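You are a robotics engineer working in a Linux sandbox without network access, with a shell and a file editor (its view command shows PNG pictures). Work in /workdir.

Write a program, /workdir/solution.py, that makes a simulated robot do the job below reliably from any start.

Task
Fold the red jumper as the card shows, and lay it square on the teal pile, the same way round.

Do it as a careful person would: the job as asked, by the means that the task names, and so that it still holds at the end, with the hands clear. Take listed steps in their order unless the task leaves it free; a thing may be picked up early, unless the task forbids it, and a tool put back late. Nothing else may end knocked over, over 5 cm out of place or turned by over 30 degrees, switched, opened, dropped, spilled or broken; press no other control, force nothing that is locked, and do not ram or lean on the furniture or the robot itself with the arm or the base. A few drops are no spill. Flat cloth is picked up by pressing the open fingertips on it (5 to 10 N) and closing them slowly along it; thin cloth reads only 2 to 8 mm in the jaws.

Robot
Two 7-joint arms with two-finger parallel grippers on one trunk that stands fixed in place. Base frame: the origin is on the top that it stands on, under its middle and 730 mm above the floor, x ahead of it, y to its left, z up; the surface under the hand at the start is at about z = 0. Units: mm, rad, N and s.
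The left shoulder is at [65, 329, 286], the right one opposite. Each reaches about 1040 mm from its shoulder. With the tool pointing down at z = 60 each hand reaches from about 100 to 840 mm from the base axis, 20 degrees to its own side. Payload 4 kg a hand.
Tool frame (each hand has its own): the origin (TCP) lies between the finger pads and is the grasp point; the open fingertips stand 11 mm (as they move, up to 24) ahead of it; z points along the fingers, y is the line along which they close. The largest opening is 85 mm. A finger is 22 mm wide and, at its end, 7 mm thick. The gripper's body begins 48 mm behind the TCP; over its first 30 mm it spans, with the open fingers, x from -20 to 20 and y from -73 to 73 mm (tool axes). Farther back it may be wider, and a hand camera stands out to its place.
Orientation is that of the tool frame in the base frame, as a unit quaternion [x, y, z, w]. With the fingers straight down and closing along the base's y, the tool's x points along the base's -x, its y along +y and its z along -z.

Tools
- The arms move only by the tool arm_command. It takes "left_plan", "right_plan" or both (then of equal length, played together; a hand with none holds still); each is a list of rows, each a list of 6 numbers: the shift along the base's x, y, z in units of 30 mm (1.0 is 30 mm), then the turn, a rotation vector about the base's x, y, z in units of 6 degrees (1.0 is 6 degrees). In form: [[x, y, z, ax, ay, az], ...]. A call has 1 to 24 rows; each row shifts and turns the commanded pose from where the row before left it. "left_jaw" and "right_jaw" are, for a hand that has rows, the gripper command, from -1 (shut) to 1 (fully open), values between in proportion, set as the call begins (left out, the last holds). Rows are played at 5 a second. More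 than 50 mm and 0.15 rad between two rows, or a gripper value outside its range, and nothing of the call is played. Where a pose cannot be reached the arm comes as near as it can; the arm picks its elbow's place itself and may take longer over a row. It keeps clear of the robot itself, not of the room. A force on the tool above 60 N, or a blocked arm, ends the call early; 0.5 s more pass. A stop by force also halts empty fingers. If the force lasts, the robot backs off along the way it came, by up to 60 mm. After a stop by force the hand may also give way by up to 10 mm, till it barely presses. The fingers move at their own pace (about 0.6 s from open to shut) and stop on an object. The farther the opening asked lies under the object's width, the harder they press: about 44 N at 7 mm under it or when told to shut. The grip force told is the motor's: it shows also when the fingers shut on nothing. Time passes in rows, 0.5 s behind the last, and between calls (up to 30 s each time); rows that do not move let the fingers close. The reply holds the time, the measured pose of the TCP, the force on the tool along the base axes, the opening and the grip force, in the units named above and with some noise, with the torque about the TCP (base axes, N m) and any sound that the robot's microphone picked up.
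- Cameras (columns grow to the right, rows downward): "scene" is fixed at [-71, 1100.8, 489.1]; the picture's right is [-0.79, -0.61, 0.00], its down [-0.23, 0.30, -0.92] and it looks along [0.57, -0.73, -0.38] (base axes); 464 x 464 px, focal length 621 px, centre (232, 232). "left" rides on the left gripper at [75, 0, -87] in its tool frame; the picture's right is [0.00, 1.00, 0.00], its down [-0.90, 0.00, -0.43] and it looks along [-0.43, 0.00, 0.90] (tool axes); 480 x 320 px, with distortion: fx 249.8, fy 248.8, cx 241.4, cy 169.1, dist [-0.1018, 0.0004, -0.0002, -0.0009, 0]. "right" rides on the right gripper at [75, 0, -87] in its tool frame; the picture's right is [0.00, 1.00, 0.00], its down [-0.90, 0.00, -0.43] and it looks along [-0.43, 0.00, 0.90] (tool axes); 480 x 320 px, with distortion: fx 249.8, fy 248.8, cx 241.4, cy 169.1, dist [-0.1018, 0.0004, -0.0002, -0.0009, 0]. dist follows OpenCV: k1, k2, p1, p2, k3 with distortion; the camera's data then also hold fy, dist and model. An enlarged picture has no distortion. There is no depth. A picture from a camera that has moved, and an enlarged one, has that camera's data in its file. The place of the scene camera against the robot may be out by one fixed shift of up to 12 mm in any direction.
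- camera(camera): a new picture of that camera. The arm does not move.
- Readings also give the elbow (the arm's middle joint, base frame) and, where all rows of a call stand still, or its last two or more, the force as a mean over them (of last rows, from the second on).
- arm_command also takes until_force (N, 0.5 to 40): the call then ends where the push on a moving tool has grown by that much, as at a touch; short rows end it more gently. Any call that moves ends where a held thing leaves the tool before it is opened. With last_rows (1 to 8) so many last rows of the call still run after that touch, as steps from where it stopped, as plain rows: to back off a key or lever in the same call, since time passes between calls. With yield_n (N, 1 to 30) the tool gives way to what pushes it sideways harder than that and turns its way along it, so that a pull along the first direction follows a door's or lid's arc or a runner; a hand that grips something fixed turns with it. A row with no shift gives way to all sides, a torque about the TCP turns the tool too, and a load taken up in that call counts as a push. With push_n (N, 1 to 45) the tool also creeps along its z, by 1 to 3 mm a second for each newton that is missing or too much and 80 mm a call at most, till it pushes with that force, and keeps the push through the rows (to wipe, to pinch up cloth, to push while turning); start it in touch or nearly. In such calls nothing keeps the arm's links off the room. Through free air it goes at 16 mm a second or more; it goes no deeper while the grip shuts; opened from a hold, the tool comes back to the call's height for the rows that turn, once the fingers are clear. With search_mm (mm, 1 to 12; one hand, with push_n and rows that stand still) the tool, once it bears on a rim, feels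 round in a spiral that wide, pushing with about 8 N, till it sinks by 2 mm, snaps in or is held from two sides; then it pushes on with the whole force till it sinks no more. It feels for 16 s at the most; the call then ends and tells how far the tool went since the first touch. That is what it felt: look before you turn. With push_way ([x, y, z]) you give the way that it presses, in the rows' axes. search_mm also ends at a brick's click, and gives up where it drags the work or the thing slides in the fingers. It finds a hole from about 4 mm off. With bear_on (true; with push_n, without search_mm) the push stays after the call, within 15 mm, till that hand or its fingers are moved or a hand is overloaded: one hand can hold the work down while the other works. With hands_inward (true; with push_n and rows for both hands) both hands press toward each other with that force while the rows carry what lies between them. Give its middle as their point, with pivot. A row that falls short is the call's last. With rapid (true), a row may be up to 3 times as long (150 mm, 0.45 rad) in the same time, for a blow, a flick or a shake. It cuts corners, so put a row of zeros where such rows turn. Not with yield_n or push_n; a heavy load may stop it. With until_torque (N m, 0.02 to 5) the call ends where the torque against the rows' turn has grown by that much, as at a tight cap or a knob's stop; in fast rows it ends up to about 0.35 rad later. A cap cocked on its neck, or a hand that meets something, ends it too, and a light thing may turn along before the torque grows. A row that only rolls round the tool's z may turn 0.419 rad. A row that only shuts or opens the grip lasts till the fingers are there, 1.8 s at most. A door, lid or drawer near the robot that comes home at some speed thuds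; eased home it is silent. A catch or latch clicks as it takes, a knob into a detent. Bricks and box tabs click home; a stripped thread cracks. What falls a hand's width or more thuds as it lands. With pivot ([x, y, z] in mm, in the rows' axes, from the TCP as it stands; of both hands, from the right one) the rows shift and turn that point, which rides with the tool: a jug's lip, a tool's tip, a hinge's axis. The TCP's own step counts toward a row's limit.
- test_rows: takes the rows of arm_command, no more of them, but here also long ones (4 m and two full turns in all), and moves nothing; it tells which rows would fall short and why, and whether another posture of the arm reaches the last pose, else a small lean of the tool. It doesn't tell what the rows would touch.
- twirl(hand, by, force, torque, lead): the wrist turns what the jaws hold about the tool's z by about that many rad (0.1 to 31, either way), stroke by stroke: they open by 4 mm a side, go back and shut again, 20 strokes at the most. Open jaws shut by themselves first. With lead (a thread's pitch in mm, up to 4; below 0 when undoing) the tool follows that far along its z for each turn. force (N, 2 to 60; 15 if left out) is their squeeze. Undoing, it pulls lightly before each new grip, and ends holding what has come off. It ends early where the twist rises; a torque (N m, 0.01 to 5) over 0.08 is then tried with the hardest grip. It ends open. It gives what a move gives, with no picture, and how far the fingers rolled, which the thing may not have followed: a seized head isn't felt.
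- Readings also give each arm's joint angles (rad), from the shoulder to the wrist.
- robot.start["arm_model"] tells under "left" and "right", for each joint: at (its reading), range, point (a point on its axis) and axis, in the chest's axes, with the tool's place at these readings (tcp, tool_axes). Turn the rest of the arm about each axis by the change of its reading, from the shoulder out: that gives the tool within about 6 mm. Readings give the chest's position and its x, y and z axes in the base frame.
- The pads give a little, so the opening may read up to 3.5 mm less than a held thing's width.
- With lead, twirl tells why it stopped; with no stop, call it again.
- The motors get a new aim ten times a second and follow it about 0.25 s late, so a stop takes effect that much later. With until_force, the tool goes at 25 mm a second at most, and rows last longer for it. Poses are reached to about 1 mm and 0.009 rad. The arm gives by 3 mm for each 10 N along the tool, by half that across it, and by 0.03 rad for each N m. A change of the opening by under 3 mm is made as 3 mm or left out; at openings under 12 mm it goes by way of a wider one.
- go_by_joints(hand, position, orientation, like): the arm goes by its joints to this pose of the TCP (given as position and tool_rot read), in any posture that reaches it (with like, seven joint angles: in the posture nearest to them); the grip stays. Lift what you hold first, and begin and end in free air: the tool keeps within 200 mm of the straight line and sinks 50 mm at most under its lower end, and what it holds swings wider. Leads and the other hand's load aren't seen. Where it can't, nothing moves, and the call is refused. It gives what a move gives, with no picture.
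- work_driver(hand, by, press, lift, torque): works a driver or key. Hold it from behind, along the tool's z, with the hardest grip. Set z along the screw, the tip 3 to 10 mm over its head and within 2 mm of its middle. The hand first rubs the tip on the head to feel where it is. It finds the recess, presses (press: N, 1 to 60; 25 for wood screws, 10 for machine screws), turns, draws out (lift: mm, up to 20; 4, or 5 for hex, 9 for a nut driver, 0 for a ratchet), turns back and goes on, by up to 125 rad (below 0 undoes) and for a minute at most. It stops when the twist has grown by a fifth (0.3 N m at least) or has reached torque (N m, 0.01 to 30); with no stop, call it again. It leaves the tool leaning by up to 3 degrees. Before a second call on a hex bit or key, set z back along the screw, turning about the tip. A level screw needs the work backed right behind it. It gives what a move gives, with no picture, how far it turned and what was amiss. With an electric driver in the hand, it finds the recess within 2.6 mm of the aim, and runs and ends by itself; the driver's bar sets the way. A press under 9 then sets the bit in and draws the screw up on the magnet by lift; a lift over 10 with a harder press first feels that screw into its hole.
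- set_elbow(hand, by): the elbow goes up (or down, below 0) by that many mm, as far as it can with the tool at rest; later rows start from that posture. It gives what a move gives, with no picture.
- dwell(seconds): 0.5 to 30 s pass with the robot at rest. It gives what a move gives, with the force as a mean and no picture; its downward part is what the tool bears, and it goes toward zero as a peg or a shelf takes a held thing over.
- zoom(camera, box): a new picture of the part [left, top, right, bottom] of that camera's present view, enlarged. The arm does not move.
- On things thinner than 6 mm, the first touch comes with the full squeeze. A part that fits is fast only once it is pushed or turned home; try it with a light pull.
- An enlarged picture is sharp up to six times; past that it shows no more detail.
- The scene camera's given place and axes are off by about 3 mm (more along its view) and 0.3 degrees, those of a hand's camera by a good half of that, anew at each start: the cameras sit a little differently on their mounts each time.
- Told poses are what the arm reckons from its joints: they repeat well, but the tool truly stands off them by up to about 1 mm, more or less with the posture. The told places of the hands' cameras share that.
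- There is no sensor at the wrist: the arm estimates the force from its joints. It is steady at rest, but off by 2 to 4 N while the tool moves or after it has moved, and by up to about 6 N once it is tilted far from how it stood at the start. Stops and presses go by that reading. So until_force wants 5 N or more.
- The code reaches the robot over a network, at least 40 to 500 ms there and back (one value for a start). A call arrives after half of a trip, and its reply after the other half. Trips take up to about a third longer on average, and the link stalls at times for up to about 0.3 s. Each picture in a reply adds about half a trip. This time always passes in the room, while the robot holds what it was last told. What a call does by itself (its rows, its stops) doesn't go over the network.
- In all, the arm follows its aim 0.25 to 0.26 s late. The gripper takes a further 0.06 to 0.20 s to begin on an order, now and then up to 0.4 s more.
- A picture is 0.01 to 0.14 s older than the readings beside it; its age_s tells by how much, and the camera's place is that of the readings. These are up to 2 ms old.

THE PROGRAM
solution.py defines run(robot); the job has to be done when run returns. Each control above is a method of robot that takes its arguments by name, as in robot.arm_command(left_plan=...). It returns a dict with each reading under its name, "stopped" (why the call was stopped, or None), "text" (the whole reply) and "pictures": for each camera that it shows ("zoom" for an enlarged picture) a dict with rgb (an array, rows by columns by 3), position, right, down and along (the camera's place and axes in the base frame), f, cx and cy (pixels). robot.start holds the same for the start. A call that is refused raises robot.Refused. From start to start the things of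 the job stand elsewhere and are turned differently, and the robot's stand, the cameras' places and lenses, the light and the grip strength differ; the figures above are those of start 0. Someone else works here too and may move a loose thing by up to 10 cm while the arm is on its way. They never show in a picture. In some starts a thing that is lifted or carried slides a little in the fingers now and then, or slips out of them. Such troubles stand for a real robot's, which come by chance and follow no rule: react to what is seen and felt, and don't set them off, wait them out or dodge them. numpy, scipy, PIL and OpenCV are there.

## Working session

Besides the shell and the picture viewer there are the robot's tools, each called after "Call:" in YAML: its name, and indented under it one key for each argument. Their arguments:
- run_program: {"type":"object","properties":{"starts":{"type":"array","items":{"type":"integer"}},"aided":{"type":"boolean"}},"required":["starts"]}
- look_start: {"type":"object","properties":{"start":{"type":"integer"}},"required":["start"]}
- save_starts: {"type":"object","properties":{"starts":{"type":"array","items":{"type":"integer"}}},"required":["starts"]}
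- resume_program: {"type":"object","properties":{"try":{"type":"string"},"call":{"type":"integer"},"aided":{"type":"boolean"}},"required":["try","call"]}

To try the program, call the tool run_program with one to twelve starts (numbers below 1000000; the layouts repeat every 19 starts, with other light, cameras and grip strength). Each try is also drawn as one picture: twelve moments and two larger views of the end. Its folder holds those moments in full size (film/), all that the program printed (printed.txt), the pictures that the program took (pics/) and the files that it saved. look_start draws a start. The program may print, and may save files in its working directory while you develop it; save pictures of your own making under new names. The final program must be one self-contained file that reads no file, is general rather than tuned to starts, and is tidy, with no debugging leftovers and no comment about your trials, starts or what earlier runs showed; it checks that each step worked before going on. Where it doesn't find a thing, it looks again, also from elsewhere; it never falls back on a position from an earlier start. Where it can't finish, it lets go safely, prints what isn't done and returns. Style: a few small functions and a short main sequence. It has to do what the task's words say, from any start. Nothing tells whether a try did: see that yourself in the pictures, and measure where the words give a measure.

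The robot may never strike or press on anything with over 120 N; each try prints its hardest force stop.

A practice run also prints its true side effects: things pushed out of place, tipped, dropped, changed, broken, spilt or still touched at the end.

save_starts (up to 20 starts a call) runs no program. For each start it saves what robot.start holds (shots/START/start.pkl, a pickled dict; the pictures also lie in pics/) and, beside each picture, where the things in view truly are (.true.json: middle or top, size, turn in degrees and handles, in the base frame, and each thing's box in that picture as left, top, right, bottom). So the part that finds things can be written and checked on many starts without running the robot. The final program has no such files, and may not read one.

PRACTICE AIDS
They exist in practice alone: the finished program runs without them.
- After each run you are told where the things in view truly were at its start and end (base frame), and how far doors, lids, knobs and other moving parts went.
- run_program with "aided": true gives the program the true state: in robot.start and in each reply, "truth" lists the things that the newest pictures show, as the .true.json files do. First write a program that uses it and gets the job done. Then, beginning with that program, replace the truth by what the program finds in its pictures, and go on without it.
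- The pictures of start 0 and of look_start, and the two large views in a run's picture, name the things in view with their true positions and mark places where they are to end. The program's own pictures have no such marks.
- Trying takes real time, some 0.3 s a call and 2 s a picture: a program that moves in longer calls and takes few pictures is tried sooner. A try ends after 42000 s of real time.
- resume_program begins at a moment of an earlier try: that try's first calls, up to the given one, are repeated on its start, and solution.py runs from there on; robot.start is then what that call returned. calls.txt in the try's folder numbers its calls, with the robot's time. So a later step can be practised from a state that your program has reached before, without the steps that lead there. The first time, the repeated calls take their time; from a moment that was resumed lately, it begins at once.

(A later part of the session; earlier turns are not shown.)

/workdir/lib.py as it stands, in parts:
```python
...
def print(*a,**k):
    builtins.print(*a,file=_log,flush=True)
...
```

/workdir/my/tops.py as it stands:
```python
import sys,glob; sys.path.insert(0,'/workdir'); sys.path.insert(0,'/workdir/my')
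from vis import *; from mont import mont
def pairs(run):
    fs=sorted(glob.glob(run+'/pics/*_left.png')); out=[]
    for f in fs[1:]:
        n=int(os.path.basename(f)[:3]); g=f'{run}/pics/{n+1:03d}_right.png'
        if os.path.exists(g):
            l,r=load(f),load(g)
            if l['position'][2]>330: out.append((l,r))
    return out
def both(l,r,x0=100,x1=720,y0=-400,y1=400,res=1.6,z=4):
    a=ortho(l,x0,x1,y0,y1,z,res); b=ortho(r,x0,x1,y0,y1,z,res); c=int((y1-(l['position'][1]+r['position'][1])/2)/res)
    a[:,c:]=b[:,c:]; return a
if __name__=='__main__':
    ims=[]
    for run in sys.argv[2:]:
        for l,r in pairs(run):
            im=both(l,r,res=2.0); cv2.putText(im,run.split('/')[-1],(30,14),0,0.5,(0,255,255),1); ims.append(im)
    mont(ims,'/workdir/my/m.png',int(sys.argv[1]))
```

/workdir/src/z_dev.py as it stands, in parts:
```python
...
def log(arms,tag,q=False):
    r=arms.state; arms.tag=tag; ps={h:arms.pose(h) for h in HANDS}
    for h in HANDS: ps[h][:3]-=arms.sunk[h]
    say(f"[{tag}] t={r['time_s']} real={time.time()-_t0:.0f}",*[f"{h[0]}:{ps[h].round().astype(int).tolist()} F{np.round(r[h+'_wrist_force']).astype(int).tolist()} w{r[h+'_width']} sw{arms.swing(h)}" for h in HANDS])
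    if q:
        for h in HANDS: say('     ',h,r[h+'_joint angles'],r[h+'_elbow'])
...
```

Call:
run_program:
  starts: [1337,1356,1375,1394,1413,1432,1451,1470,1299,1340,1359,1344]
  aided: true

```text
start 1337: the program ran to its end; ended at 622 s after 301 calls; force stops 0; side effects: none; picture: runs/039_start1337/film.png
truly, at the start (base frame, mm): red jumper middle [355.0, 73.0, 24.0], its own corners (two of the hem, then the upper outer ends) [[355.0, 171.0, 5.0], [455.0, -1.0, 3.0], [386.0, 34.0, 9.0], [302.0, 60.0, 3.0]], the middle of its top edge [417.0, 106.0, 1.0], 20% lying open; folding card middle [459.0, 474.0, 133.0], turned -92.0 degrees; folded teal jumper middle [186.0, 491.0, 38.0], turned -83.0 degrees; folded teal jumper middle [189.0, 505.0, 13.0], turned -85.0 degrees
truly, at the end (base frame, mm): red jumper middle [157.0, 497.0, 66.0], its own corners (two of the hem, then the upper outer ends) [[144.0, 422.0, 69.0], [144.0, 493.0, 66.0], [215.0, 474.0, 59.0], [203.0, 544.0, 62.0]], the middle of its top edge [278.0, 510.0, 53.0], 24% lying open; folded teal jumper middle [190.0, 488.0, 38.0], turned -84.0 degrees; folded teal jumper middle [193.0, 500.0, 13.0], turned -87.0 degrees; folding card middle [459.0, 474.0, 133.0], turned -92.0 degrees

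start 1356: the program ran to its end; ended at 805 s after 386 calls; force stops 0; side effects: none; picture: runs/039_start1356/film.png
truly, at the start (base frame, mm): red jumper middle [355.0, 73.0, 24.0], its own corners (two of the hem, then the upper outer ends) [[355.0, 170.0, 5.0], [455.0, -1.0, 3.0], [386.0, 34.0, 9.0], [302.0, 60.0, 3.0]], the middle of its top edge [417.0, 105.0, 1.0], 20% lying open; folding card middle [459.0, 474.0, 133.0], turned -92.0 degrees; folded teal jumper middle [186.0, 491.0, 38.0], turned -83.0 degrees; folded teal jumper middle [189.0, 504.0, 13.0], turned -85.0 degrees
truly, at the end (base frame, mm): red jumper middle [167.0, 492.0, 67.0], its own corners (two of the hem, then the upper outer ends) [[132.0, 443.0, 70.0], [142.0, 491.0, 68.0], [218.0, 452.0, 63.0], [211.0, 521.0, 62.0]], the middle of its top edge [275.0, 500.0, 55.0], 21% lying open; folded teal jumper middle [187.0, 491.0, 38.0], turned -83.0 degrees; folded teal jumper middle [189.0, 504.0, 13.0], turned -85.0 degrees; folding card middle [460.0, 474.0, 133.0], turned -92.0 degrees

start 1375: the program ran to its end; ended at 673 s after 329 calls; force stops 0; side effects: none; picture: runs/039_start1375/film.png
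truly, at the start (base frame, mm): red jumper middle [355.0, 73.0, 24.0], its own corners (two of the hem, then the upper outer ends) [[355.0, 171.0, 5.0], [455.0, -1.0, 3.0], [386.0, 34.0, 9.0], [302.0, 60.0, 3.0]], the middle of its top edge [417.0, 106.0, 1.0], 20% lying open; folding card middle [459.0, 474.0, 133.0], turned -92.0 degrees; folded teal jumper middle [186.0, 491.0, 38.0], turned -83.0 degrees; folded teal jumper middle [189.0, 505.0, 13.0], turned -85.0 degrees
truly, at the end (base frame, mm): red jumper middle [161.0, 494.0, 66.0], its own corners (two of the hem, then the upper outer ends) [[124.0, 452.0, 77.0], [141.0, 498.0, 62.0], [228.0, 465.0, 63.0], [216.0, 526.0, 61.0]], the middle of its top edge [271.0, 511.0, 53.0], 22% lying open; folded teal jumper middle [192.0, 490.0, 38.0], turned -84.0 degrees; folded teal jumper middle [195.0, 502.0, 13.0], turned -87.0 degrees; folding card middle [459.0, 474.0, 133.0], turned -92.0 degrees

start 1394: the program ran to its end; ended at 642 s after 297 calls; force stops 0; side effects: none; picture: runs/039_start1394/film.png
truly, at the start (base frame, mm): red jumper middle [355.0, 73.0, 24.0], its own corners (two of the hem, then the upper outer ends) [[355.0, 170.0, 5.0], [455.0, -1.0, 3.0], [386.0, 34.0, 9.0], [302.0, 60.0, 3.0]], the middle of its top edge [417.0, 105.0, 1.0], 20% lying open; folding card middle [459.0, 474.0, 133.0], turned -92.0 degrees; folded teal jumper middle [186.0, 491.0, 38.0], turned -83.0 degrees; folded teal jumper middle [189.0, 504.0, 13.0], turned -85.0 degrees
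truly, at the end (base frame, mm): red jumper middle [285.0, -9.0, 20.0], its own corners (two of the hem, then the upper outer ends) [[311.0, -64.0, 21.0], [302.0, -7.0, 20.0], [240.0, -33.0, 20.0], [230.0, 37.0, 7.0]], the middle of its top edge [170.0, -22.0, 2.0], 24% lying open
The jumper is not folded onto the pile: a move ended 89 mm short (stopped in row 3 (right hand): the arm was blocked; the commanded pose is now the measured one)

start 1413: the program ran to its end; ended at 796 s after 364 calls; force stops 0; side effects: none; picture: runs/039_start1413/film.png
truly, at the start (base frame, mm): red jumper middle [355.0, 73.0, 24.0], its own corners (two of the hem, then the upper outer ends) [[355.0, 171.0, 5.0], [455.0, -1.0, 3.0], [386.0, 34.0, 9.0], [302.0, 60.0, 3.0]], the middle of its top edge [417.0, 106.0, 1.0], 20% lying open; folding card middle [459.0, 474.0, 133.0], turned -92.0 degrees; folded teal jumper middle [186.0, 491.0, 38.0], turned -83.0 degrees
truly, at the end (base frame, mm): red jumper middle [153.0, 495.0, 66.0], its own corners (two of the hem, then the upper outer ends) [[163.0, 448.0, 66.0], [127.0, 499.0, 77.0], [223.0, 437.0, 57.0], [223.0, 548.0, 62.0]], the middle of its top edge [270.0, 502.0, 53.0], 23% lying open; folded teal jumper middle [186.0, 491.0, 38.0], turned -83.0 degrees; folded teal jumper middle [189.0, 505.0, 13.0], turned -85.0 degrees; folding card middle [459.0, 474.0, 133.0], turned -92.0 degrees

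start 1432: the program ran to its end; ended at 647 s after 337 calls; force stops 0; side effects: none; picture: runs/039_start1432/film.png
truly, at the start (base frame, mm): red jumper middle [355.0, 73.0, 24.0], its own corners (two of the hem, then the upper outer ends) [[355.0, 170.0, 5.0], [455.0, -1.0, 3.0], [386.0, 34.0, 9.0], [302.0, 60.0, 3.0]], the middle of its top edge [417.0, 105.0, 1.0], 20% lying open; folding card middle [459.0, 474.0, 133.0], turned -92.0 degrees; folded teal jumper middle [186.0, 491.0, 38.0], turned -83.0 degrees; folded teal jumper middle [189.0, 504.0, 13.0], turned -85.0 degrees
truly, at the end (base frame, mm): red jumper middle [168.0, 491.0, 66.0], its own corners (two of the hem, then the upper outer ends) [[136.0, 428.0, 69.0], [147.0, 480.0, 67.0], [211.0, 463.0, 59.0], [221.0, 562.0, 64.0]], the middle of its top edge [287.0, 504.0, 42.0], 23% lying open; folded teal jumper middle [187.0, 491.0, 38.0], turned -83.0 degrees; folded teal jumper middle [189.0, 504.0, 13.0], turned -85.0 degrees; folding card middle [459.0, 474.0, 133.0], turned -92.0 degrees

start 1451: the program ran to its end; ended at 402 s after 185 calls; force stops 0; side effects: none; picture: runs/039_start1451/film.png
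truly, at the start (base frame, mm): red jumper middle [355.0, 73.0, 24.0], its own corners (two of the hem, then the upper outer ends) [[355.0, 171.0, 5.0], [455.0, -1.0, 3.0], [386.0, 34.0, 9.0], [302.0, 60.0, 3.0]], the middle of its top edge [417.0, 106.0, 1.0], 20% lying open; folding card middle [459.0, 474.0, 133.0], turned -92.0 degrees; folded teal jumper middle [186.0, 491.0, 38.0], turned -83.0 degrees; folded teal jumper middle [189.0, 505.0, 13.0], turned -85.0 degrees
truly, at the end (base frame, mm): red jumper middle [319.0, -105.0, 6.0], its own corners (two of the hem, then the upper outer ends) [[264.0, 203.0, 15.0], [353.0, -362.0, 2.0], [225.0, -257.0, 8.0], [199.0, -43.0, 18.0]], the middle of its top edge [155.0, -115.0, 2.0], 75% lying open
The jumper is not folded onto the pile: a move ended 87 mm short (stopped in row 3 (left hand): the arm was blocked (forearm on something outside); the commanded pose is now the measured one)

start 1470: the program ran to its end; ended at 307 s after 150 calls; force stops 0; side effects: none; picture: runs/039_start1470/film.png
truly, at the start (base frame, mm): red jumper middle [355.0, 73.0, 24.0], its own corners (two of the hem, then the upper outer ends) [[355.0, 171.0, 5.0], [455.0, -1.0, 3.0], [386.0, 34.0, 9.0], [302.0, 60.0, 3.0]], the middle of its top edge [417.0, 106.0, 1.0], 20% lying open; folding card middle [459.0, 474.0, 133.0], turned -92.0 degrees; folded teal jumper middle [186.0, 491.0, 38.0], turned -83.0 degrees
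truly, at the end (base frame, mm): red jumper middle [329.0, -83.0, 6.0], its own corners (two of the hem, then the upper outer ends) [[302.0, 233.0, 19.0], [347.0, -306.0, 13.0], [223.0, -230.0, 1.0], [214.0, -11.0, 18.0]], the middle of its top edge [161.0, -84.0, 2.0], 75% lying open; folded teal jumper middle [186.0, 491.0, 38.0], turned -83.0 degrees; folded teal jumper middle [189.0, 505.0, 13.0], turned -85.0 degrees
The jumper is not folded onto the pile: a move ended 230 mm short (stopped in row 2 (left hand): the arm was blocked (forearm on something outside); the commanded pose is now the measured one)

start 1299: the program ran to its end; ended at 681 s after 329 calls; force stops 0; side effects: none; picture: runs/039_start1299/film.png
truly, at the start (base frame, mm): red jumper middle [355.0, 73.0, 24.0], its own corners (two of the hem, then the upper outer ends) [[355.0, 170.0, 5.0], [455.0, -1.0, 3.0], [386.0, 34.0, 9.0], [302.0, 60.0, 3.0]], the middle of its top edge [417.0, 105.0, 1.0], 20% lying open; folding card middle [459.0, 474.0, 133.0], turned -92.0 degrees; folded teal jumper middle [186.0, 491.0, 38.0], turned -83.0 degrees
truly, at the end (base frame, mm): red jumper middle [155.0, 488.0, 66.0], its own corners (two of the hem, then the upper outer ends) [[117.0, 443.0, 73.0], [129.0, 483.0, 75.0], [204.0, 460.0, 56.0], [200.0, 534.0, 60.0]], the middle of its top edge [271.0, 497.0, 53.0], 23% lying open; folded teal jumper middle [187.0, 491.0, 38.0], turned -83.0 degrees; folded teal jumper middle [189.0, 504.0, 13.0], turned -85.0 degrees; folding card middle [459.0, 474.0, 133.0], turned -92.0 degrees

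start 1340: the program ran to its end; ended at 696 s after 408 calls; force stops 0; side effects: none; picture: runs/039_start1340/film.png
truly, at the start (base frame, mm): red jumper middle [417.0, 257.0, 24.0], its own corners (two of the hem, then the upper outer ends) [[463.0, 343.0, 5.0], [471.0, 146.0, 3.0], [426.0, 208.0, 9.0], [364.0, 271.0, 3.0]], the middle of its top edge [487.0, 257.0, 1.0], 20% lying open; folding card middle [509.0, 670.0, 133.0], turned -90.0 degrees; folded teal jumper middle [229.0, 645.0, 38.0], turned -122.0 degrees; folded teal jumper middle [236.0, 647.0, 13.0], turned -125.0 degrees
truly, at the end (base frame, mm): red jumper middle [424.0, 24.0, 9.0], its own corners (two of the hem, then the upper outer ends) [[380.0, 325.0, 20.0], [371.0, -262.0, 6.0], [421.0, -126.0, 5.0], [377.0, 170.0, 12.0]], the middle of its top edge [353.0, 13.0, 2.0], 49% lying open
The jumper is not folded onto the pile: the step 'smooth' did not work

start 1359: the program ran to its end; ended at 547 s after 283 calls; force stops 0; side effects: none; picture: runs/039_start1359/film.png
truly, at the start (base frame, mm): red jumper middle [417.0, 257.0, 24.0], its own corners (two of the hem, then the upper outer ends) [[463.0, 343.0, 5.0], [471.0, 146.0, 3.0], [426.0, 208.0, 9.0], [365.0, 270.0, 3.0]], the middle of its top edge [487.0, 257.0, 1.0], 20% lying open; folded teal jumper middle [229.0, 645.0, 38.0], turned -123.0 degrees; folded teal jumper middle [236.0, 647.0, 13.0], turned -125.0 degrees; folding card middle [510.0, 670.0, 133.0], turned -90.0 degrees
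truly, at the end (base frame, mm): red jumper middle [223.0, 663.0, 66.0], its own corners (two of the hem, then the upper outer ends) [[180.0, 646.0, 74.0], [203.0, 693.0, 69.0], [244.0, 613.0, 56.0], [290.0, 685.0, 60.0]], the middle of its top edge [322.0, 601.0, 42.0], 24% lying open; folded teal jumper middle [229.0, 644.0, 38.0], turned -123.0 degrees; folded teal jumper middle [236.0, 646.0, 13.0], turned -126.0 degrees; folding card middle [510.0, 670.0, 133.0], turned -90.0 degrees

start 1344: the program ran to its end; ended at 453 s after 214 calls; force stops 0; side effects: none; picture: runs/039_start1344/film.png
truly, at the start (base frame, mm): red jumper middle [441.0, 191.0, 24.0], its own corners (two of the hem, then the upper outer ends) [[473.0, 283.0, 5.0], [511.0, 89.0, 3.0], [457.0, 144.0, 9.0], [387.0, 196.0, 3.0]], the middle of its top edge [510.0, 201.0, 1.0], 20% lying open; folding card middle [561.0, 670.0, 133.0], turned -88.0 degrees; folded teal jumper middle [278.0, 641.0, 38.0], turned -123.0 degrees; folded teal jumper middle [285.0, 643.0, 13.0], turned -125.0 degrees
truly, at the end (base frame, mm): red jumper middle [290.0, 631.0, 64.0], its own corners (two of the hem, then the upper outer ends) [[227.0, 616.0, 74.0], [291.0, 666.0, 86.0], [239.0, 566.0, 52.0], [370.0, 598.0, 49.0]], the middle of its top edge [332.0, 547.0, 16.0], 21% lying open; folded teal jumper middle [246.0, 624.0, 38.0], turned -137.0 degrees; folding card middle [561.0, 670.0, 133.0], turned -88.0 degrees; folded teal jumper middle [259.0, 623.0, 13.0], turned -140.0 degrees
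The jumper is not folded onto the pile: it does not lie square on the pile
```

```bash
cd /workdir && ls runs/039_start1344; for s in 1337 1356 1375 1394 1413 1432 1451 1470 1299 1340 1359 1344; do echo "== $s z$(python3 -c "print((7,9)[$s//19%2])")"; grep -E "(spread|smooth) fault|frame \[|TROUBLE|Trouble:|Knock:|misfit" runs/039_start$s/log.txt | grep -v "held thing" | sed -e 's/real=[0-9]* //' | sed -E 's/( [0-9]+:-?[0-9]+\/-?[0-9]+)+//' | cut -c1-130 | head -14; grep RESULT runs/039_start$s/log.txt | tail -1 | cut -c1-140; done
```

```text
calls.txt
film
film.png
log.txt
pics
printed.txt
solution.py
== 1337 z7
    spread fault -39.0 ends 196 554
    smooth fault -5.0 ends 166 528
    frame [169.8  -4.7] 0.11972113041228967 ends -4 358
misfit 4.705704560671876
RESULT u -87 86 v -81 89 box [-87.9 -90.1] [88.2 99.6] neck [92.6  5.1] z53.0 top 93.0 cz 66.0 pile 187.0 492.0 8
== 1356 z9
    spread fault -23.0 ends 204 542
    smooth fault 18.0 ends 172 504
    smooth fault 9.0 ends 178 546
    smooth fault -12.0 ends 158 522
    frame [157.5 -71.4] 5.198466978861887 ends -4 356
   TROUBLE arm_command None ['left hand out of reach, approached as far as the arm can: row 2 (row 2: the arm would meet the other
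<run_path>.Trouble: a move ended 45 mm short (out of reach)
   TROUBLE set_elbow stopped (right hand): the arm was blocked (upper arm on something outside); the commanded pose is now the mea
   TROUBLE arm_command stopped in row 2 (right hand): the arm was blocked (upper arm on something outside); the commanded pose is 
<run_path>.Trouble: the fingers did not catch the cloth
   TROUBLE arm_command None ['right hand out of reach, approached as far as the arm can: row 4 (row 4: the arm would meet the othe
misfit 8.255676118123887
RESULT u -81 86 v -78 83 box [-83.4 -87.8] [96.1 86.6] neck [89.3 -4.7] z55.0 top 96.0 cz 67.0 pile 186.0 493.0 7
== 1375 z7
    spread fault -24.0 ends 208 548
    smooth fault 19.0 ends 166 502
    smooth fault 17.0 ends 184 550
    smooth fault -13.0 ends 158 520
    frame [163.3 -19.2] 0.44116041301664727 ends -6 357
misfit 5.583901865514591
RESULT u -85 84 v -85 80 box [-88.2 -86. ] [91.1 82.5] neck [89.1  5. ] z53.0 top 92.0 cz 66.0 pile 183.0 494.0 8
== 1394 z9
    spread fault -41.0 ends 210 574
    smooth fault -13.0 ends 160 520
    frame [167.2 -18.5] 5.8130255321180835 ends -9 358
<run_path>.Trouble: the fingers did not catch the cloth
   TROUBLE arm_command stopped in row 3 (right hand): the arm was blocked; the commanded pose is now the measured one [] [([224.3,
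<run_path>.Trouble: a move ended 89 mm short (stopped in row 3 (right hand): the arm was blocked; the commanded pose is now the me
== 1413 z7
    spread fault -31.0 ends 210 552
    smooth fault 12.0 ends 170 512
    smooth fault 17.0 ends 188 550
    smooth fault -8.0 ends 162 518
    frame [161.2 -22.1] 0.5344216281471759 ends 0 357
misfit 5.916547225010319
RESULT u -91 80 v -82 89 box [-93.1 -89.9] [ 87.2 101.4] neck [84.8 -7.5] z53.0 top 89.0 cz 66.0 pile 185.0 497.0 8
== 1432 z9
    spread fault -30.0 ends 216 546
    smooth fault 17.0 ends 162 494
    smooth fault 9.0 ends 178 542
    smooth fault -9.0 ends 162 524
    frame [169.5 -60.3] -0.871862114423272 ends -7 355
misfit 9.517106717760186
RESULT u -76 92 v -87 83 box [-77.2 -89.4] [99.9 88.1] neck [101.5  -2.9] z42.0 top 91.0 cz 66.0 pile 186.0 493.0 8
== 1451 z7
    spread fault -32.0 ends 226 548
    smooth fault 25.0 ends 166 484
    smooth fault 53.0 ends 216 586
    smooth fault -11.0 ends 156 522
    frame [ 157.5 -109.4] 6.554058768188866 ends -7 356
   TROUBLE arm_command None ['left hand out of reach, approached as far as the arm can: row 1 (row 1: the arm would meet the other
<run_path>.Trouble: a move ended 70 mm short (out of reach)
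   TROUBLE arm_command None ['left hand out of reach, approached as far as the arm can: row 4 (row 4: the arm would meet the other
   TROUBLE arm_command stopped in row 5 (left hand): the arm was blocked (forearm on something outside); the commanded pose is now
   TROUBLE arm_command stopped in row 3 (left hand): the arm was blocked (forearm on something outside); the commanded pose is now
<run_path>.Trouble: a move ended 87 mm short (stopped in row 3 (left hand): the arm was blocked (forearm on something outside); th
   TROUBLE arm_command stopped in row 1 (left hand): the arm was blocked (forearm on something outside); the commanded pose is now
== 1470 z9
    spread fault -45.0 ends 206 570
    smooth fault -11.0 ends 160 526
    frame [168.1 -81. ] 4.573258250894779 ends -12 357
   TROUBLE arm_command None ['left hand out of reach, approached as far as the arm can: row 3 (row 3: the arm would meet the other
   TROUBLE arm_command stopped in row 4 (left hand): the arm was blocked (forearm on something outside); the commanded pose is now
   TROUBLE arm_command stopped in row 4 (left hand): the arm was blocked (forearm on something outside); the commanded pose is now
   TROUBLE set_elbow stopped (left hand): the arm was blocked (forearm on something outside); the commanded pose is now the measur
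   TROUBLE go_by_joints stopped (left hand): the arm was blocked (forearm on something outside); the commanded pose is now the mea
   TROUBLE arm_command stopped in row 2 (left hand): the arm was blocked (forearm on something outside); the commanded pose is now
<run_path>.Trouble: a move ended 230 mm short (stopped in row 2 (left hand): the arm was blocked (forearm on something outside); t
   TROUBLE arm_command stopped in row 1 (left hand): the arm was blocked (forearm on something outside); the commanded pose is now
== 1299 z7
    spread fault -31.0 ends 214 550
    smooth fault 17.0 ends 168 508
    smooth fault 25.0 ends 186 558
    smooth fault -10.0 ends 152 520
    frame [155.9 -28.8] 2.238628827253719 ends -2 360
misfit 6.630423561130044
RESULT u -91 79 v -85 86 box [-91.9 -88.3] [86.9 94.1] neck [84.  -4.2] z53.0 top 90.0 cz 66.0 pile 187.0 490.0 8
== 1340 z7
    spread fault 3.0 ends 206 556
   TROUBLE arm_command stopped in row 1 (right hand): the arm was blocked (upper arm on something outside); the commanded pose is 
   TROUBLE arm_command stopped in row 1 (right hand): the arm was blocked (upper arm on something outside); the commanded pose is 
   TROUBLE arm_command stopped in row 1 (right hand): the arm was blocked (upper arm on something outside); the commanded pose is 
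   TROUBLE arm_command stopped in row 2 (right hand): the arm was blocked (upper arm on something outside); the commanded pose is 
    spread fault 34.0 ends 316 574
   TROUBLE arm_command stopped in row 1 (right hand): the arm was blocked (upper arm on something outside); the commanded pose is 
   TROUBLE arm_command stopped in row 1 (right hand): the arm was blocked (upper arm on something outside); the commanded pose is 
   TROUBLE arm_command stopped in row 1 (right hand): the arm was blocked (upper arm on something outside); the commanded pose is 
   TROUBLE arm_command stopped in row 1 (right hand): the arm was blocked (upper arm on something outside); the commanded pose is 
   TROUBLE arm_command stopped in row 3 (right hand): the arm was blocked (upper arm on something outside); the commanded pose is 
    spread fault 20.0 ends 316 570
<run_path>.Trouble: the fingers did not catch the cloth
    smooth fault 97.0 ends 322 568
== 1359 z9
    spread fault -8.0 ends 218 578
    frame [219.   10.1] 4.541933439875834 ends -5 356
misfit 13.094392143841858
RESULT u -73 93 v -85 87 box [-75.3 -93.1] [99.9 92. ] neck [102.5  11.8] z42.0 top 95.0 cz 66.0 pile 229.0 646.0 -32
== 1344 z7
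    spread fault -13.0 ends 262 626
    frame [261.4  29. ] 1.5362322894326996 ends 1 362
misfit 42.0066796826816
<run_path>.Trouble: it does not lie square on the pile
RESULT u -44 94 v -99 69 box [ -78.4 -113.4] [103.   94.6] neck [102.2 -53.2] z16.0 top 95.0 cz 64.0 pile 275.0 647.0 -33
```

```bash
cd /workdir; sed -n '/frame \[/,$p' runs/039_start1344/log.txt | grep -v "File\|^    [a-z_]*(\|\^\^\|Traceback\|FINAL\|\[look\|\[laid" | sed -e 's/real=[0-9]* //' | cut -c1-200 | sed -n '/lay_sleeve right/,$p'; grep -h "real=" runs/039_start1356/log.txt | tail -1 | cut -c1-40; cat my/pilestages.py | head -30; N=5 RES=1.15 python3 my/pilestages.py 039 "1344 1359 1432"
```

```text
    lay_sleeve right fault -11.0 30:89/-93 55:94/-113 100:86/-116 160:89/-114 220:90/-103 280:86/-90 340:78/-77 ends 3 367
    elbow left -1 -> -12 [373. 159. 454.] cost 1 gap 259
    elbow got -5
[down] t=305.0 l:[615, 101, 2, 92, -2, -10] F[-1, 0, 4] w35.8 sw-7 r:[622, -23, 4, -89, -1, 10] F[1, 0, 5] w35.5 sw5
[shut] t=306.5 l:[597, 101, 4, 92, -6, -10] F[1, 0, 3] w3.2 sw-7 r:[604, -23, 4, -89, -4, 10] F[0, -1, 7] w2.6 sw7
    truth centre=[388, 25, 16] own_corners=[[429, -21, 16], [429, 45, 16], [333, -56, 12], [313, 77, 15]] neck=[266, 25, 2] top_z=48 0.26
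    fold_hem fault -31.0 30:90/-94 55:94/-115 100:87/-119 160:89/-116 ends 1 195
[down] t=347.9 l:[290, 76, -2, 92, 7, 0] F[-1, 0, 6] w64.3 sw-3 r:[315, -149, 170, 90, 0, 0] F[0, 0, 1] w40.3 sw1
[shut] t=350.3 l:[323, 76, 6, 92, 8, 0] F[-1, 0, 15] w8.3 sw-2 r:[315, -149, 170, 90, 0, 0] F[0, 0, 1] w40.3 sw1
[down] t=355.0 l:[322, 77, 18, 91, 7, -20] F[0, -1, 0] w7.7 sw12 r:[292, -55, -2, 92, 7, 0] F[0, -3, 6] w64.6 sw-1
[shut] t=357.1 l:[322, 77, 18, 91, 7, -20] F[0, -1, 0] w7.7 sw12 r:[326, -52, 2, 91, 8, 0] F[0, -1, 9] w2.6 sw0
[lifted] t=362.0 l:[401, 80, 237, 92, 4, -12] F[-1, 0, -1] w7.7 sw13 r:[405, -52, 238, 91, 4, 10] F[-1, -1, 1] w2.6 sw10
    truth centre=[419, 23, 161] own_corners=[[425, -27, 125], [424, 41, 117], [410, -47, 223], [405, 83, 227]] neck=[388, 37, 260] top_z=273 0.1
[over] t=369.2 l:[228, 751, 215, 58, -7, -10] F[-2, -2, -1] w7.7 sw8 r:[157, 640, 208, 61, -15, 57] F[0, 1, 0] w2.6 sw38
      left [-1.283, 0.574, -0.197, 1.33, 0.131, 1.461, 0.066] [119.0, 550.0, 640.0]
      right [1.243, 1.316, -0.606, 0.368, 0.003, 0.611, -0.061] [197.0, 53.0, 395.1]
[placed] t=375.4 l:[337, 682, 69, 56, -34, 16] F[-2, -1, 2] w7.7 sw4 r:[260, 575, 73, 49, -20, 49] F[0, 1, 0] w2.6 sw44
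    truth centre=[253, 687, 73] own_corners=[[202, 648, 76], [223, 720, 78], [250, 586, 52], [331, 687, 61]] neck=[316, 640, 97] top_z=116 0.2
[end] t=386.5 l:[312, 597, 300, 90, 20, 12] F[0, 0, 0] w28.5 sw-1 r:[376, 216, 155, 45, 0, 0] F[0, 1, 1] w28.5 sw13
RESULT u -63 94 v -75 111 box [-77.5 -84.6] [115.5 124.8] neck [109.3   2.5] z52.0 top 97.0 cz 69.0 pile 275.0 647.0 -33
    corners [[-74.0, -63.0], [36.0, -89.0], [111.0, 98.0], [-18.0, 131.0]]
[end] t=398.9 l:[313, 597, 299, 90, 20, 12] F[-1, 1, 0] w85.1 sw0 r:[376, 216, 154, 45, 0, 0] F[0, 1, 0] w28.5 sw13
RESULT u -37 98 v -67 122 box [-46.6 -74.5] [115.8 131.5] neck [125.6  14.1] z23.0 top 103.0 cz 66.0 pile 275.0 647.0 -33
    corners [[-45.0, -55.0], [87.0, -63.0], [124.0, 101.0], [-5.0, 133.0]]
    band 44 -20 moved 0 collar 25
[press] t=404.0 l:[348, 631, 47, -33, -5, 4] F[-1, 1, 6] w85.8 sw10 r:[376, 216, 154, 45, 0, 0] F[0, 1, 1] w28.5 sw13
[drew] t=405.5 l:[329, 603, 46, -32, -5, 3] F[0, 2, 3] w85.1 sw9 r:[376, 216, 154, 45, 0, 0] F[0, 1, 1] w28.5 sw13
[end] t=410.8 l:[312, 596, 300, 90, 20, 12] F[-2, 0, -1] w85.1 sw0 r:[376, 216, 154, 45, 0, 0] F[0, 1, 1] w28.5 sw13
RESULT u -37 100 v -68 117 box [-47.6 -75. ] [110.6 131.4] neck [122.4   6.1] z19.0 top 102.0 cz 67.0 pile 275.0 647.0 -33
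    corners [[-46.0, -55.0], [61.0, -80.0], [131.0, 90.0], [6.0, 133.0]]
    band 47 -20 moved 0 collar 35
[press] t=415.9 l:[355, 639, 46, -33, -5, 4] F[0, 1, 6] w85.8 sw10 r:[376, 216, 154, 45, 0, 0] F[0, 0, 1] w28.5 sw13
[drew] t=417.6 l:[333, 602, 46, -33, -4, 4] F[1, 2, 6] w85.1 sw10 r:[376, 216, 154, 45, 0, 0] F[0, 0, 1] w28.5 sw13
[end] t=422.9 l:[312, 597, 301, 90, 20, 12] F[-1, 0, 0] w85.1 sw0 r:[376, 216, 154, 45, 0, 0] F[0, 0, 1] w28.5 sw13
RESULT u -43 98 v -92 81 box [ -68.5 -102.5] [104.9 105.2] neck [108.6 -37.2] z18.0 top 101.0 cz 66.0 pile 275.0 647.0 -33
    corners [[-68.0, -68.0], [34.0, -111.0], [133.0, 42.0], [18.0, 109.0]]
    band 47 -17 moved 0 collar 11
[press] t=428.0 l:[342, 617, 45, -33, -5, 3] F[-1, 0, 4] w85.1 sw10 r:[376, 216, 154, 45, 0, 0] F[0, 0, 1] w28.5 sw13
[drew] t=429.2 l:[335, 606, 45, -33, -5, 4] F[1, 2, 3] w85.1 sw10 r:[376, 216, 154, 45, 0, 0] F[0, 0, 1] w28.5 sw13
[pat] t=434.0 l:[255, 715, 59, -33, -5, 3] F[-1, 0, 0] w48.3 sw9 r:[375, 215, 155, 45, 0, 0] F[0, 0, 1] w28.5 sw13
[pat] t=438.5 l:[203, 636, 58, -33, -5, 3] F[-2, 1, 2] w48.3 sw8 r:[375, 215, 155, 45, 0, 0] F[0, 0, 1] w28.5 sw13
[end] t=443.9 l:[313, 598, 301, 90, 20, 12] F[-1, 0, 0] w48.3 sw-2 r:[375, 215, 154, 45, 0, 0] F[0, 0, 1] w28.5 sw13
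RESULT u -44 94 v -99 69 box [ -78.4 -113.4] [103.   94.6] neck [102.2 -53.2] z16.0 top 95.0 cz 64.0 pile 275.0 647.0 -33
    corners [[-80.0, -70.0], [50.0, -116.0], [133.0, 26.0], [20.0, 98.0]]
misfit 42.0066796826816
    raise Trouble('it does not lie square on the pile')
<run_path>.Trouble: it does not lie square on the pile

[end] t=800.3 real=5244 l:[223, 444, 300
"""pilestages.py prefix "starts": all look-downs after placing, one row a start"""
import sys,glob,re,json; sys.path.insert(0,'/workdir'); sys.path.insert(0,'/workdir/my')
from tops import *
from stage import runs
from final import rect
rows=[]; only=sys.argv[2].split(); N=int(os.environ.get('N',4)); res=float(os.environ.get('RES',0.85))
for run in runs(sys.argv[1]):
    s=run.split('start')[-1]
    if only and s not in only: continue
    m=re.findall(r'RESULT.* pile (\S+) (\S+) (\S+)',open(run+'/log.txt').read())
    if not m: continue
    x,y,a=map(float,m[-1]); fs=sorted(glob.glob(run+'/pics/*_left.png'))[-1-len(m):-1]
    if len(fs)>N: fs=fs[:N-1]+fs[-1:]
    ims=[rect(load(f),(x,y),a,half=125,res=res) for f in fs]
    ims+=[ims[0]*0]*(N-len(ims))
    cv2.putText(ims[0],s,(4,14),0,0.5,(255,0,0),1); rows.append(np.hstack(ims))
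cv2.imwrite('/workdir/my/m.png',np.vstack(rows))
```

View /workdir/my/m.png

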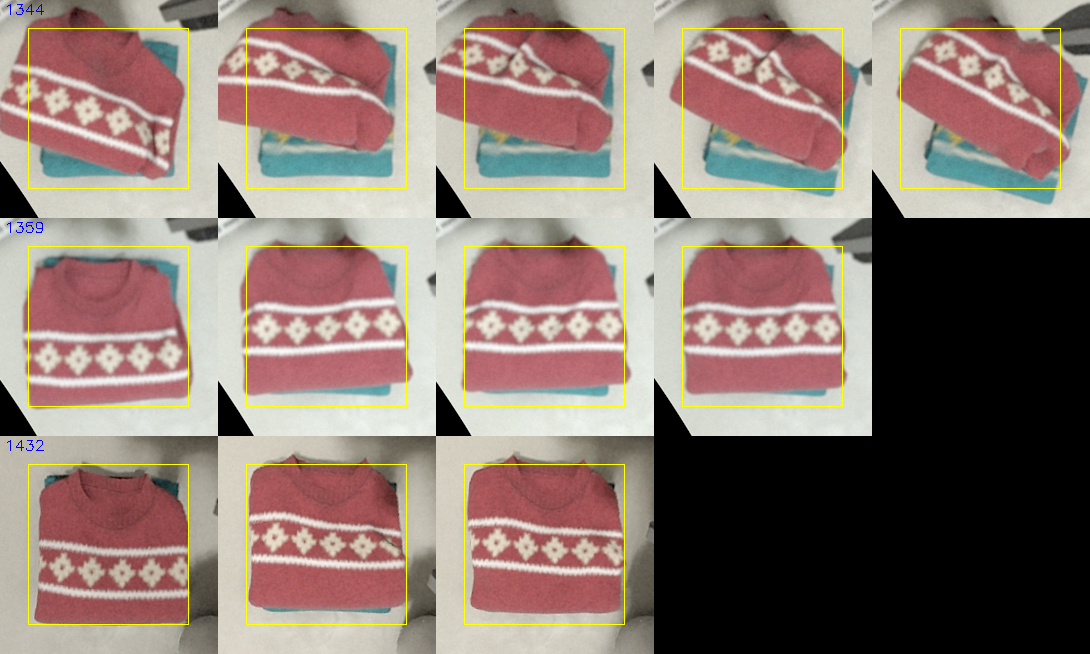

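```bash
cd /workdir && cat > my/tab.py <<'E'
import glob,re,sys
for run in sorted(glob.glob('/workdir/runs/0[34]*_start*')):
    if run.split('/')[-1][:3] not in sys.argv[1:]: continue
    try: t=open(run+'/log.txt').read()
    except: continue
    R=re.findall(r'RESULT u (\S+) (\S+) v (\S+) (\S+) .*neck \[ *(\S+) +(\S+) *\] z(\S+) top (\S+)',t)
    if len(R)<3: continue
    s=int(run.split('start')[-1]); a=t[t.index('fold_hem fault'):]
    sh=re.findall(r'\[shut\].*? w(\S+) .* w(\S+) ',a); li=re.search(r'\[lifted\].*? w(\S+) .* w(\S+) ',a).groups(); b=re.findall(r'band (\S+) (\S+)',a)
    fh=re.findall(r'fold_hem fault.* 100:(\S+) 160:\S+.* ends (\S+) (\S+)',t)[-1]
    f=lambda r:'%4s %3s %4s %3s n%4.0f %3.0f z%3.0f t%3.0f'%(*r[:4],*map(float,r[4:]))
    print(f'{s:4d} L{s%19:<2d} {fh[0]:>8} w{sh[0][0]:>4}/{sh[-1][1]:>4} {li[0]:>4}/{li[1]:>4} |',f(R[0]),'|',f(R[1]),'b%3s %3s'%b[0],'|',f(R[-1]))
E
python3 my/tab.py 031 034 035 036 038 039
```

```text
 570 L0    87/-86 w 6.4/ 7.2  3.2/ 4.9 | -100  60  -78  81 n  55  -4 z 58 t100 |  -93  73  -80  86 n  74  -2 z 53 t 99 b -5   6 |  -89  81  -81  91 n  84  -0 z 53 t 91
 571 L1    83/-83 w 7.7/ 7.2  6.5/ 6.0 |  -95  67  -71  82 n  56  -5 z 72 t 99 |  -85  81  -74  83 n  82   8 z 57 t 96 b  3   5 |  -84  84  -74  84 n  86   7 z 55 t 91
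 575 L5    83/-83 w 6.4/ 6.4  5.3/ 5.9 |  -99  67  -81  84 n  53   2 z 68 t 96 |  -88  74  -87  86 n  80   9 z 56 t 94 b -2   2 |  -85  80  -88  86 n  88   8 z 54 t 88
 579 L9    93/-89 w 8.0/ 6.0  6.8/ 5.6 |  -98  64  -68  91 n  54   1 z 66 t101 |  -81  84  -74  94 n  89  14 z 56 t100 b  7   1 |  -84  85  -73  94 n  89  16 z 53 t 94
 580 L10   89/-91 w 2.7/ 6.0  3.2/ 4.8 | -112  52  -85  77 n  50 -10 z 55 t 94 | -111  53  -85  78 n  55  -6 z 56 t 93 b-32   0 |  -96  79  -88  82 n  86  -5 z 53 t 88
 584 L14   83/-78 w 6.4/ 5.6  5.6/ 4.8 | -114  48  -75  84 n  50  -0 z 59 t 94 | -114  50  -78  84 n  55   2 z 58 t 92 b-29   1 |  -96  78  -81  83 n  86   1 z 53 t 91
 587 L17   80/-88 w 8.8/ 6.8  6.0/ 6.5 | -107  64  -83  86 n  46  10 z 58 t 99 | -107  65  -83  86 n  47  10 z 58 t 99 b-32   6 |  -90  77  -83  81 n  85  11 z 54 t 96
 599 L10   82/-93 w 6.5/ 8.0  5.3/ 6.8 | -110  57  -80  79 n  48  -5 z 62 t 98 | -111  57  -81  79 n  50  -5 z 60 t 95 b-37  -1 |  -82  84  -82  85 n  90  -6 z 57 t 89
 602 L13   87/-77 w 4.1/ 5.9  3.5/ 5.7 | -102  67  -80  84 n  51   2 z 58 t102 | -101  67  -80  82 n  58  11 z 55 t101 b-20   8 |  -90  79  -80  82 n  82   8 z 53 t 93
 603 L14  102/-87 w 5.2/ 8.4  4.0/ 6.8 | -110  55  -85  79 n  50   1 z 58 t 99 |  -98  73  -85  77 n  77  -0 z 53 t 98 b -4   3 |  -94  83  -88  83 n  89  -2 z 53 t 91
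 876 L2    74/-86 w10.8/ 6.8  8.1/ 5.9 |  -93  62  -81  85 n  56  16 z 70 t 98 |  -71  88  -83  95 n  99  34 z 47 t 99 b 24   9 |  -77  87  -82  94 n  97  33 z 49 t 92
 880 L6    89/-80 w 7.7/ 8.8  6.4/ 5.1 | -103  58  -67  85 n  55  -0 z 65 t 99 |  -97  66  -70  87 n  70   3 z 55 t 97 b -8   3 |  -91  79  -70  87 n  84   6 z 53 t 94
 885 L11   79/-83 w 7.2/ 7.5  6.4/ 7.2 | -105  58  -81  73 n  46 -10 z 57 t101 | -103  58  -82  74 n  52  -6 z 58 t 99 b-27   2 |  -64  99  -78  78 n 103  -8 z 58 t 93
 889 L15   93/-74 w 9.9/ 7.1  5.9/ 6.8 |  -96  71  -76  81 n  56  11 z 62 t101 |  -94  71  -79  81 n  64  11 z 58 t101 b-16   4 |  -79  88  -81  82 n  90  12 z 56 t 93
 892 L18  82/-105 w 7.2/ 6.5  6.5/ 6.0 |  -90  67  -88  88 n  64  15 z 55 t 96 |  -81  82  -90  90 n  87  13 z 53 t 93 b  7   7 |  -83  84  -90  90 n  89  13 z 52 t 87
 896 L3    91/-86 w 8.0/ 8.3  7.1/ 7.7 |  -95  69  -83  80 n  65  -9 z 55 t 98 |  -80  88  -81  86 n  96  -3 z 49 t 97 b 14   0 |  -83  88  -81  86 n  95  -1 z 50 t 92
 901 L8    84/-86 w 9.2/ 6.8  7.2/ 6.4 |  -93  69  -74  82 n  63  -8 z 71 t101 |  -90  72  -77  83 n  71  -7 z 56 t 97 b -1  -5 |  -84  83  -76  82 n  84  -3 z 54 t 91
 905 L12   76/-79 w 4.5/ 9.1  4.0/ 6.7 |  -91  83  -77  80 n  60   1 z 57 t 97 |  -80  84  -81  85 n  88   3 z 59 t 95 b  7   1 |  -83  84  -79  85 n  86   4 z 59 t 90
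 907 L14   88/-89 w 3.8/ 7.3  3.5/ 5.9 |  -95  79  -82  78 n  64  -9 z 67 t 94 |  -81  87  -81  86 n  95  -0 z 54 t 92 b  9  -1 |  -84  86  -82  85 n  93  -1 z 55 t 90
 909 L16   88/-85 w 6.5/ 8.3  5.6/ 7.7 |  -87  76  -74  79 n  66 -11 z 63 t 98 |  -77  82  -87  81 n  88 -26 z 55 t 99 b  9  -1 |  -81  82  -86  77 n  86 -27 z 56 t 95
 914 L2    93/-89 w 8.4/ 6.3  6.6/ 5.9 |  -85  81  -78  83 n  76  -2 z 63 t100 |  -78  86  -82  85 n  90  -4 z 57 t 96 b 10  -1 |  -80  85  -80  84 n  89  -5 z 57 t 91
 923 L11   84/-80 w10.8/ 5.0  6.8/ 5.0 |  -91  65  -76  88 n  63  13 z 55 t 97 |  -81  80  -75  87 n  85  15 z 54 t 97 b  4   7 |  -81  82  -85  83 n  90   5 z 53 t 92
 928 L16   95/-83 w 6.0/ 7.2  4.8/ 6.4 |  -92  80  -84  83 n  59 -11 z 57 t 98 |  -90  81  -85  81 n  67  -8 z 58 t 95 b-13   3 |  -75  94  -84  86 n  86  -5 z 58 t 90
 930 L18   93/-83 w 6.4/ 4.5  5.1/ 4.5 |  -92  77  -78  84 n  58  -2 z 68 t 97 |  -80  81  -77  88 n  84   5 z 56 t 95 b  8   5 |  -85  80  -78  86 n  81   3 z 56 t 89
 931 L0    73/-79 w19.6/ 8.8  6.8/ 7.2 |  -92  70  -73  81 n  64  -2 z 68 t 95 |  -83  81  -77  83 n  88   7 z 53 t 94 b  5  -4 |  -82  84  -78  79 n  93  -2 z 52 t 90
 937 L6    88/-96 w 6.8/ 6.8  6.8/ 6.1 |  -93  81  -80  87 n  56  -4 z 57 t 95 |  -85  82  -88  88 n  74  -3 z 58 t 94 b -2   5 |  -81  85  -82  96 n  83   1 z 61 t 88
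 941 L10   80/-85 w 4.7/ 8.2  4.3/ 8.2 |  -88  69  -84  78 n  70  -9 z 55 t 97 |  -79  82  -89  79 n  90  -9 z 54 t 95 b 10   3 |  -80  85  -87  83 n  95   0 z 51 t 89
 944 L13   80/-92 w 8.0/ 8.0  6.9/ 7.1 |  -93  61  -75  80 n  54  -1 z 74 t 99 |  -79  83  -81  83 n  87   4 z 58 t 97 b  7  -3 |  -78  87  -77  84 n  90   6 z 62 t 94
1033 L7   115/-92 w 3.6/ 8.8  3.6/ 8.0 | -110  30  -95  86 n  28 -21 z 53 t101 | -110  30  -95  87 n  28 -21 z 53 t101 b-44  -2 |  -89  52  -91  93 n  55  -2 z 55 t 95
1071 L7    82/-76 w12.4/ 8.0  6.7/ 4.8 |  -95  73  -81  83 n  77  11 z 56 t 98 |  -90  84  -82  86 n  89  15 z 55 t 98 b  6   7 |  -88  90  -88  83 n  96   1 z 54 t 90
1090 L7   105/-78 w 4.8/ 7.2  4.4/ 6.4 |  -99  72  -88  89 n  76  -0 z 53 t 93 |  -99  73  -88  89 n  78   2 z 53 t 92 b -5   1 |  -93  83  -91  93 n  88  -5 z 53 t 86
 959 L9   108/-77 w 8.8/ 9.4  3.8/ 5.2 | -105  63  -82 103 n  50 -27 z 55 t100 | -105  64  -83 103 n  57 -13 z 55 t 97 b-25  -2 |  -88  84  -86 103 n  87 -11 z 56 t 89
 960 L10   90/-85 w 5.2/ 6.0  4.5/ 4.8 |  -90  72  -84  85 n  78 -14 z 57 t 99 |  -89  75  -88  87 n  81 -15 z 55 t 99 b  1  -2 |  -83  86  -76  91 n  94   4 z 53 t 90
 964 L14   86/-84 w 8.4/ 5.3  7.7/ 5.3 |  -87  77  -85  91 n  81  10 z 56 t 94 |  -69  93  -85  95 n 104  15 z 40 t 93 b 32   2 |  -74  94  -95  84 n 104  -1 z 40 t 89
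 979 L10   85/-87 w 6.7/ 8.4  6.1/ 7.1 |  -88  76  -79  79 n  72   9 z 61 t 97 |  -80  83  -85  80 n  90   8 z 56 t 96 b  8   3 |  -83  83  -86  78 n  89   7 z 56 t 94
1166 L7    85/-81 w 7.5/ 6.8  6.4/ 6.0 |  -94  73  -84  86 n  77  12 z 57 t 95 |  -86  83  -87  87 n  89  12 z 53 t 94 b 12  -1 |  -88  85  -92  84 n  91   2 z 53 t 87
1242 L7   117/-86 w 5.6/ 9.4  4.5/ 8.4 |  -99  68  -96  91 n  71 -28 z 53 t 94 |  -99  68  -96  91 n  71 -26 z 53 t 93 b -7  -2 |  -95  79  -94  95 n  80 -12 z 53 t 89
1261 L7    73/-79 w 6.0/ 6.5  5.7/ 4.7 |  -94  68  -86  83 n  72  21 z 66 t 98 |  -93  72  -86  85 n  74  19 z 58 t 98 b -8   3 |  -88  81  -92  81 n  87   8 z 54 t 92
1299 L7    78/-90 w 6.4/ 7.2  4.9/ 5.2 | -101  64  -82  81 n  61  -9 z 57 t 95 |  -90  79  -85  84 n  82  -8 z 53 t 94 b  4  -4 |  -91  79  -85  86 n  84  -4 z 53 t 90
1337 L7   89/-101 w 7.6/ 4.4  6.4/ 3.9 | -103  59  -81  93 n  61  12 z 56 t 97 |  -95  76  -81  96 n  82  19 z 53 t 97 b -6   2 |  -87  86  -81  89 n  93   5 z 53 t 93
1344 L14  87/-119 w 8.3/ 2.6  7.7/ 2.6 |  -63  94  -75 111 n 109   2 z 52 t 97 |  -37  98  -67 122 n 126  14 z 23 t103 b 44 -20 |  -44  94  -99  69 n 102 -53 z 16 t 95
1356 L7    72/-90 w 4.0/ 7.2  7.5/ 5.2 |  -85  79  -79  82 n  76  -3 z 57 t 98 |  -75  87  -82  84 n  90  -4 z 55 t100 b 13  -7 |  -81  86  -78  83 n  89  -5 z 55 t 96
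1359 L10  76/-100 w 7.7/ 4.3  6.5/ 4.1 |  -86  74  -84  93 n  74  13 z 63 t 96 |  -69  92  -82  94 n 102  23 z 40 t 99 b 28   6 |  -73  93  -85  87 n 102  12 z 42 t 95
1375 L7    75/-73 w 6.5/ 6.5  5.7/ 5.3 |  -97  65  -81  83 n  66   1 z 66 t 97 |  -90  76  -81  85 n  80  11 z 53 t 98 b -1   1 |  -85  84  -85  80 n  89   5 z 53 t 92
1413 L7    98/-94 w 7.1/ 7.1  4.8/ 4.8 |  -99  61  -84  79 n  64 -17 z 53 t 98 |  -99  64  -85  83 n  68 -17 z 53 t 95 b -9  -7 |  -91  80  -82  89 n  85  -8 z 53 t 89
1432 L7    83/-68 w10.4/ 6.0  4.8/ 4.8 |  -90  78  -87  78 n  82  -5 z 53 t 96 |  -71  93  -85  86 n 103  -1 z 40 t101 b 29  -9 |  -76  92  -87  83 n 102  -3 z 42 t 91
```

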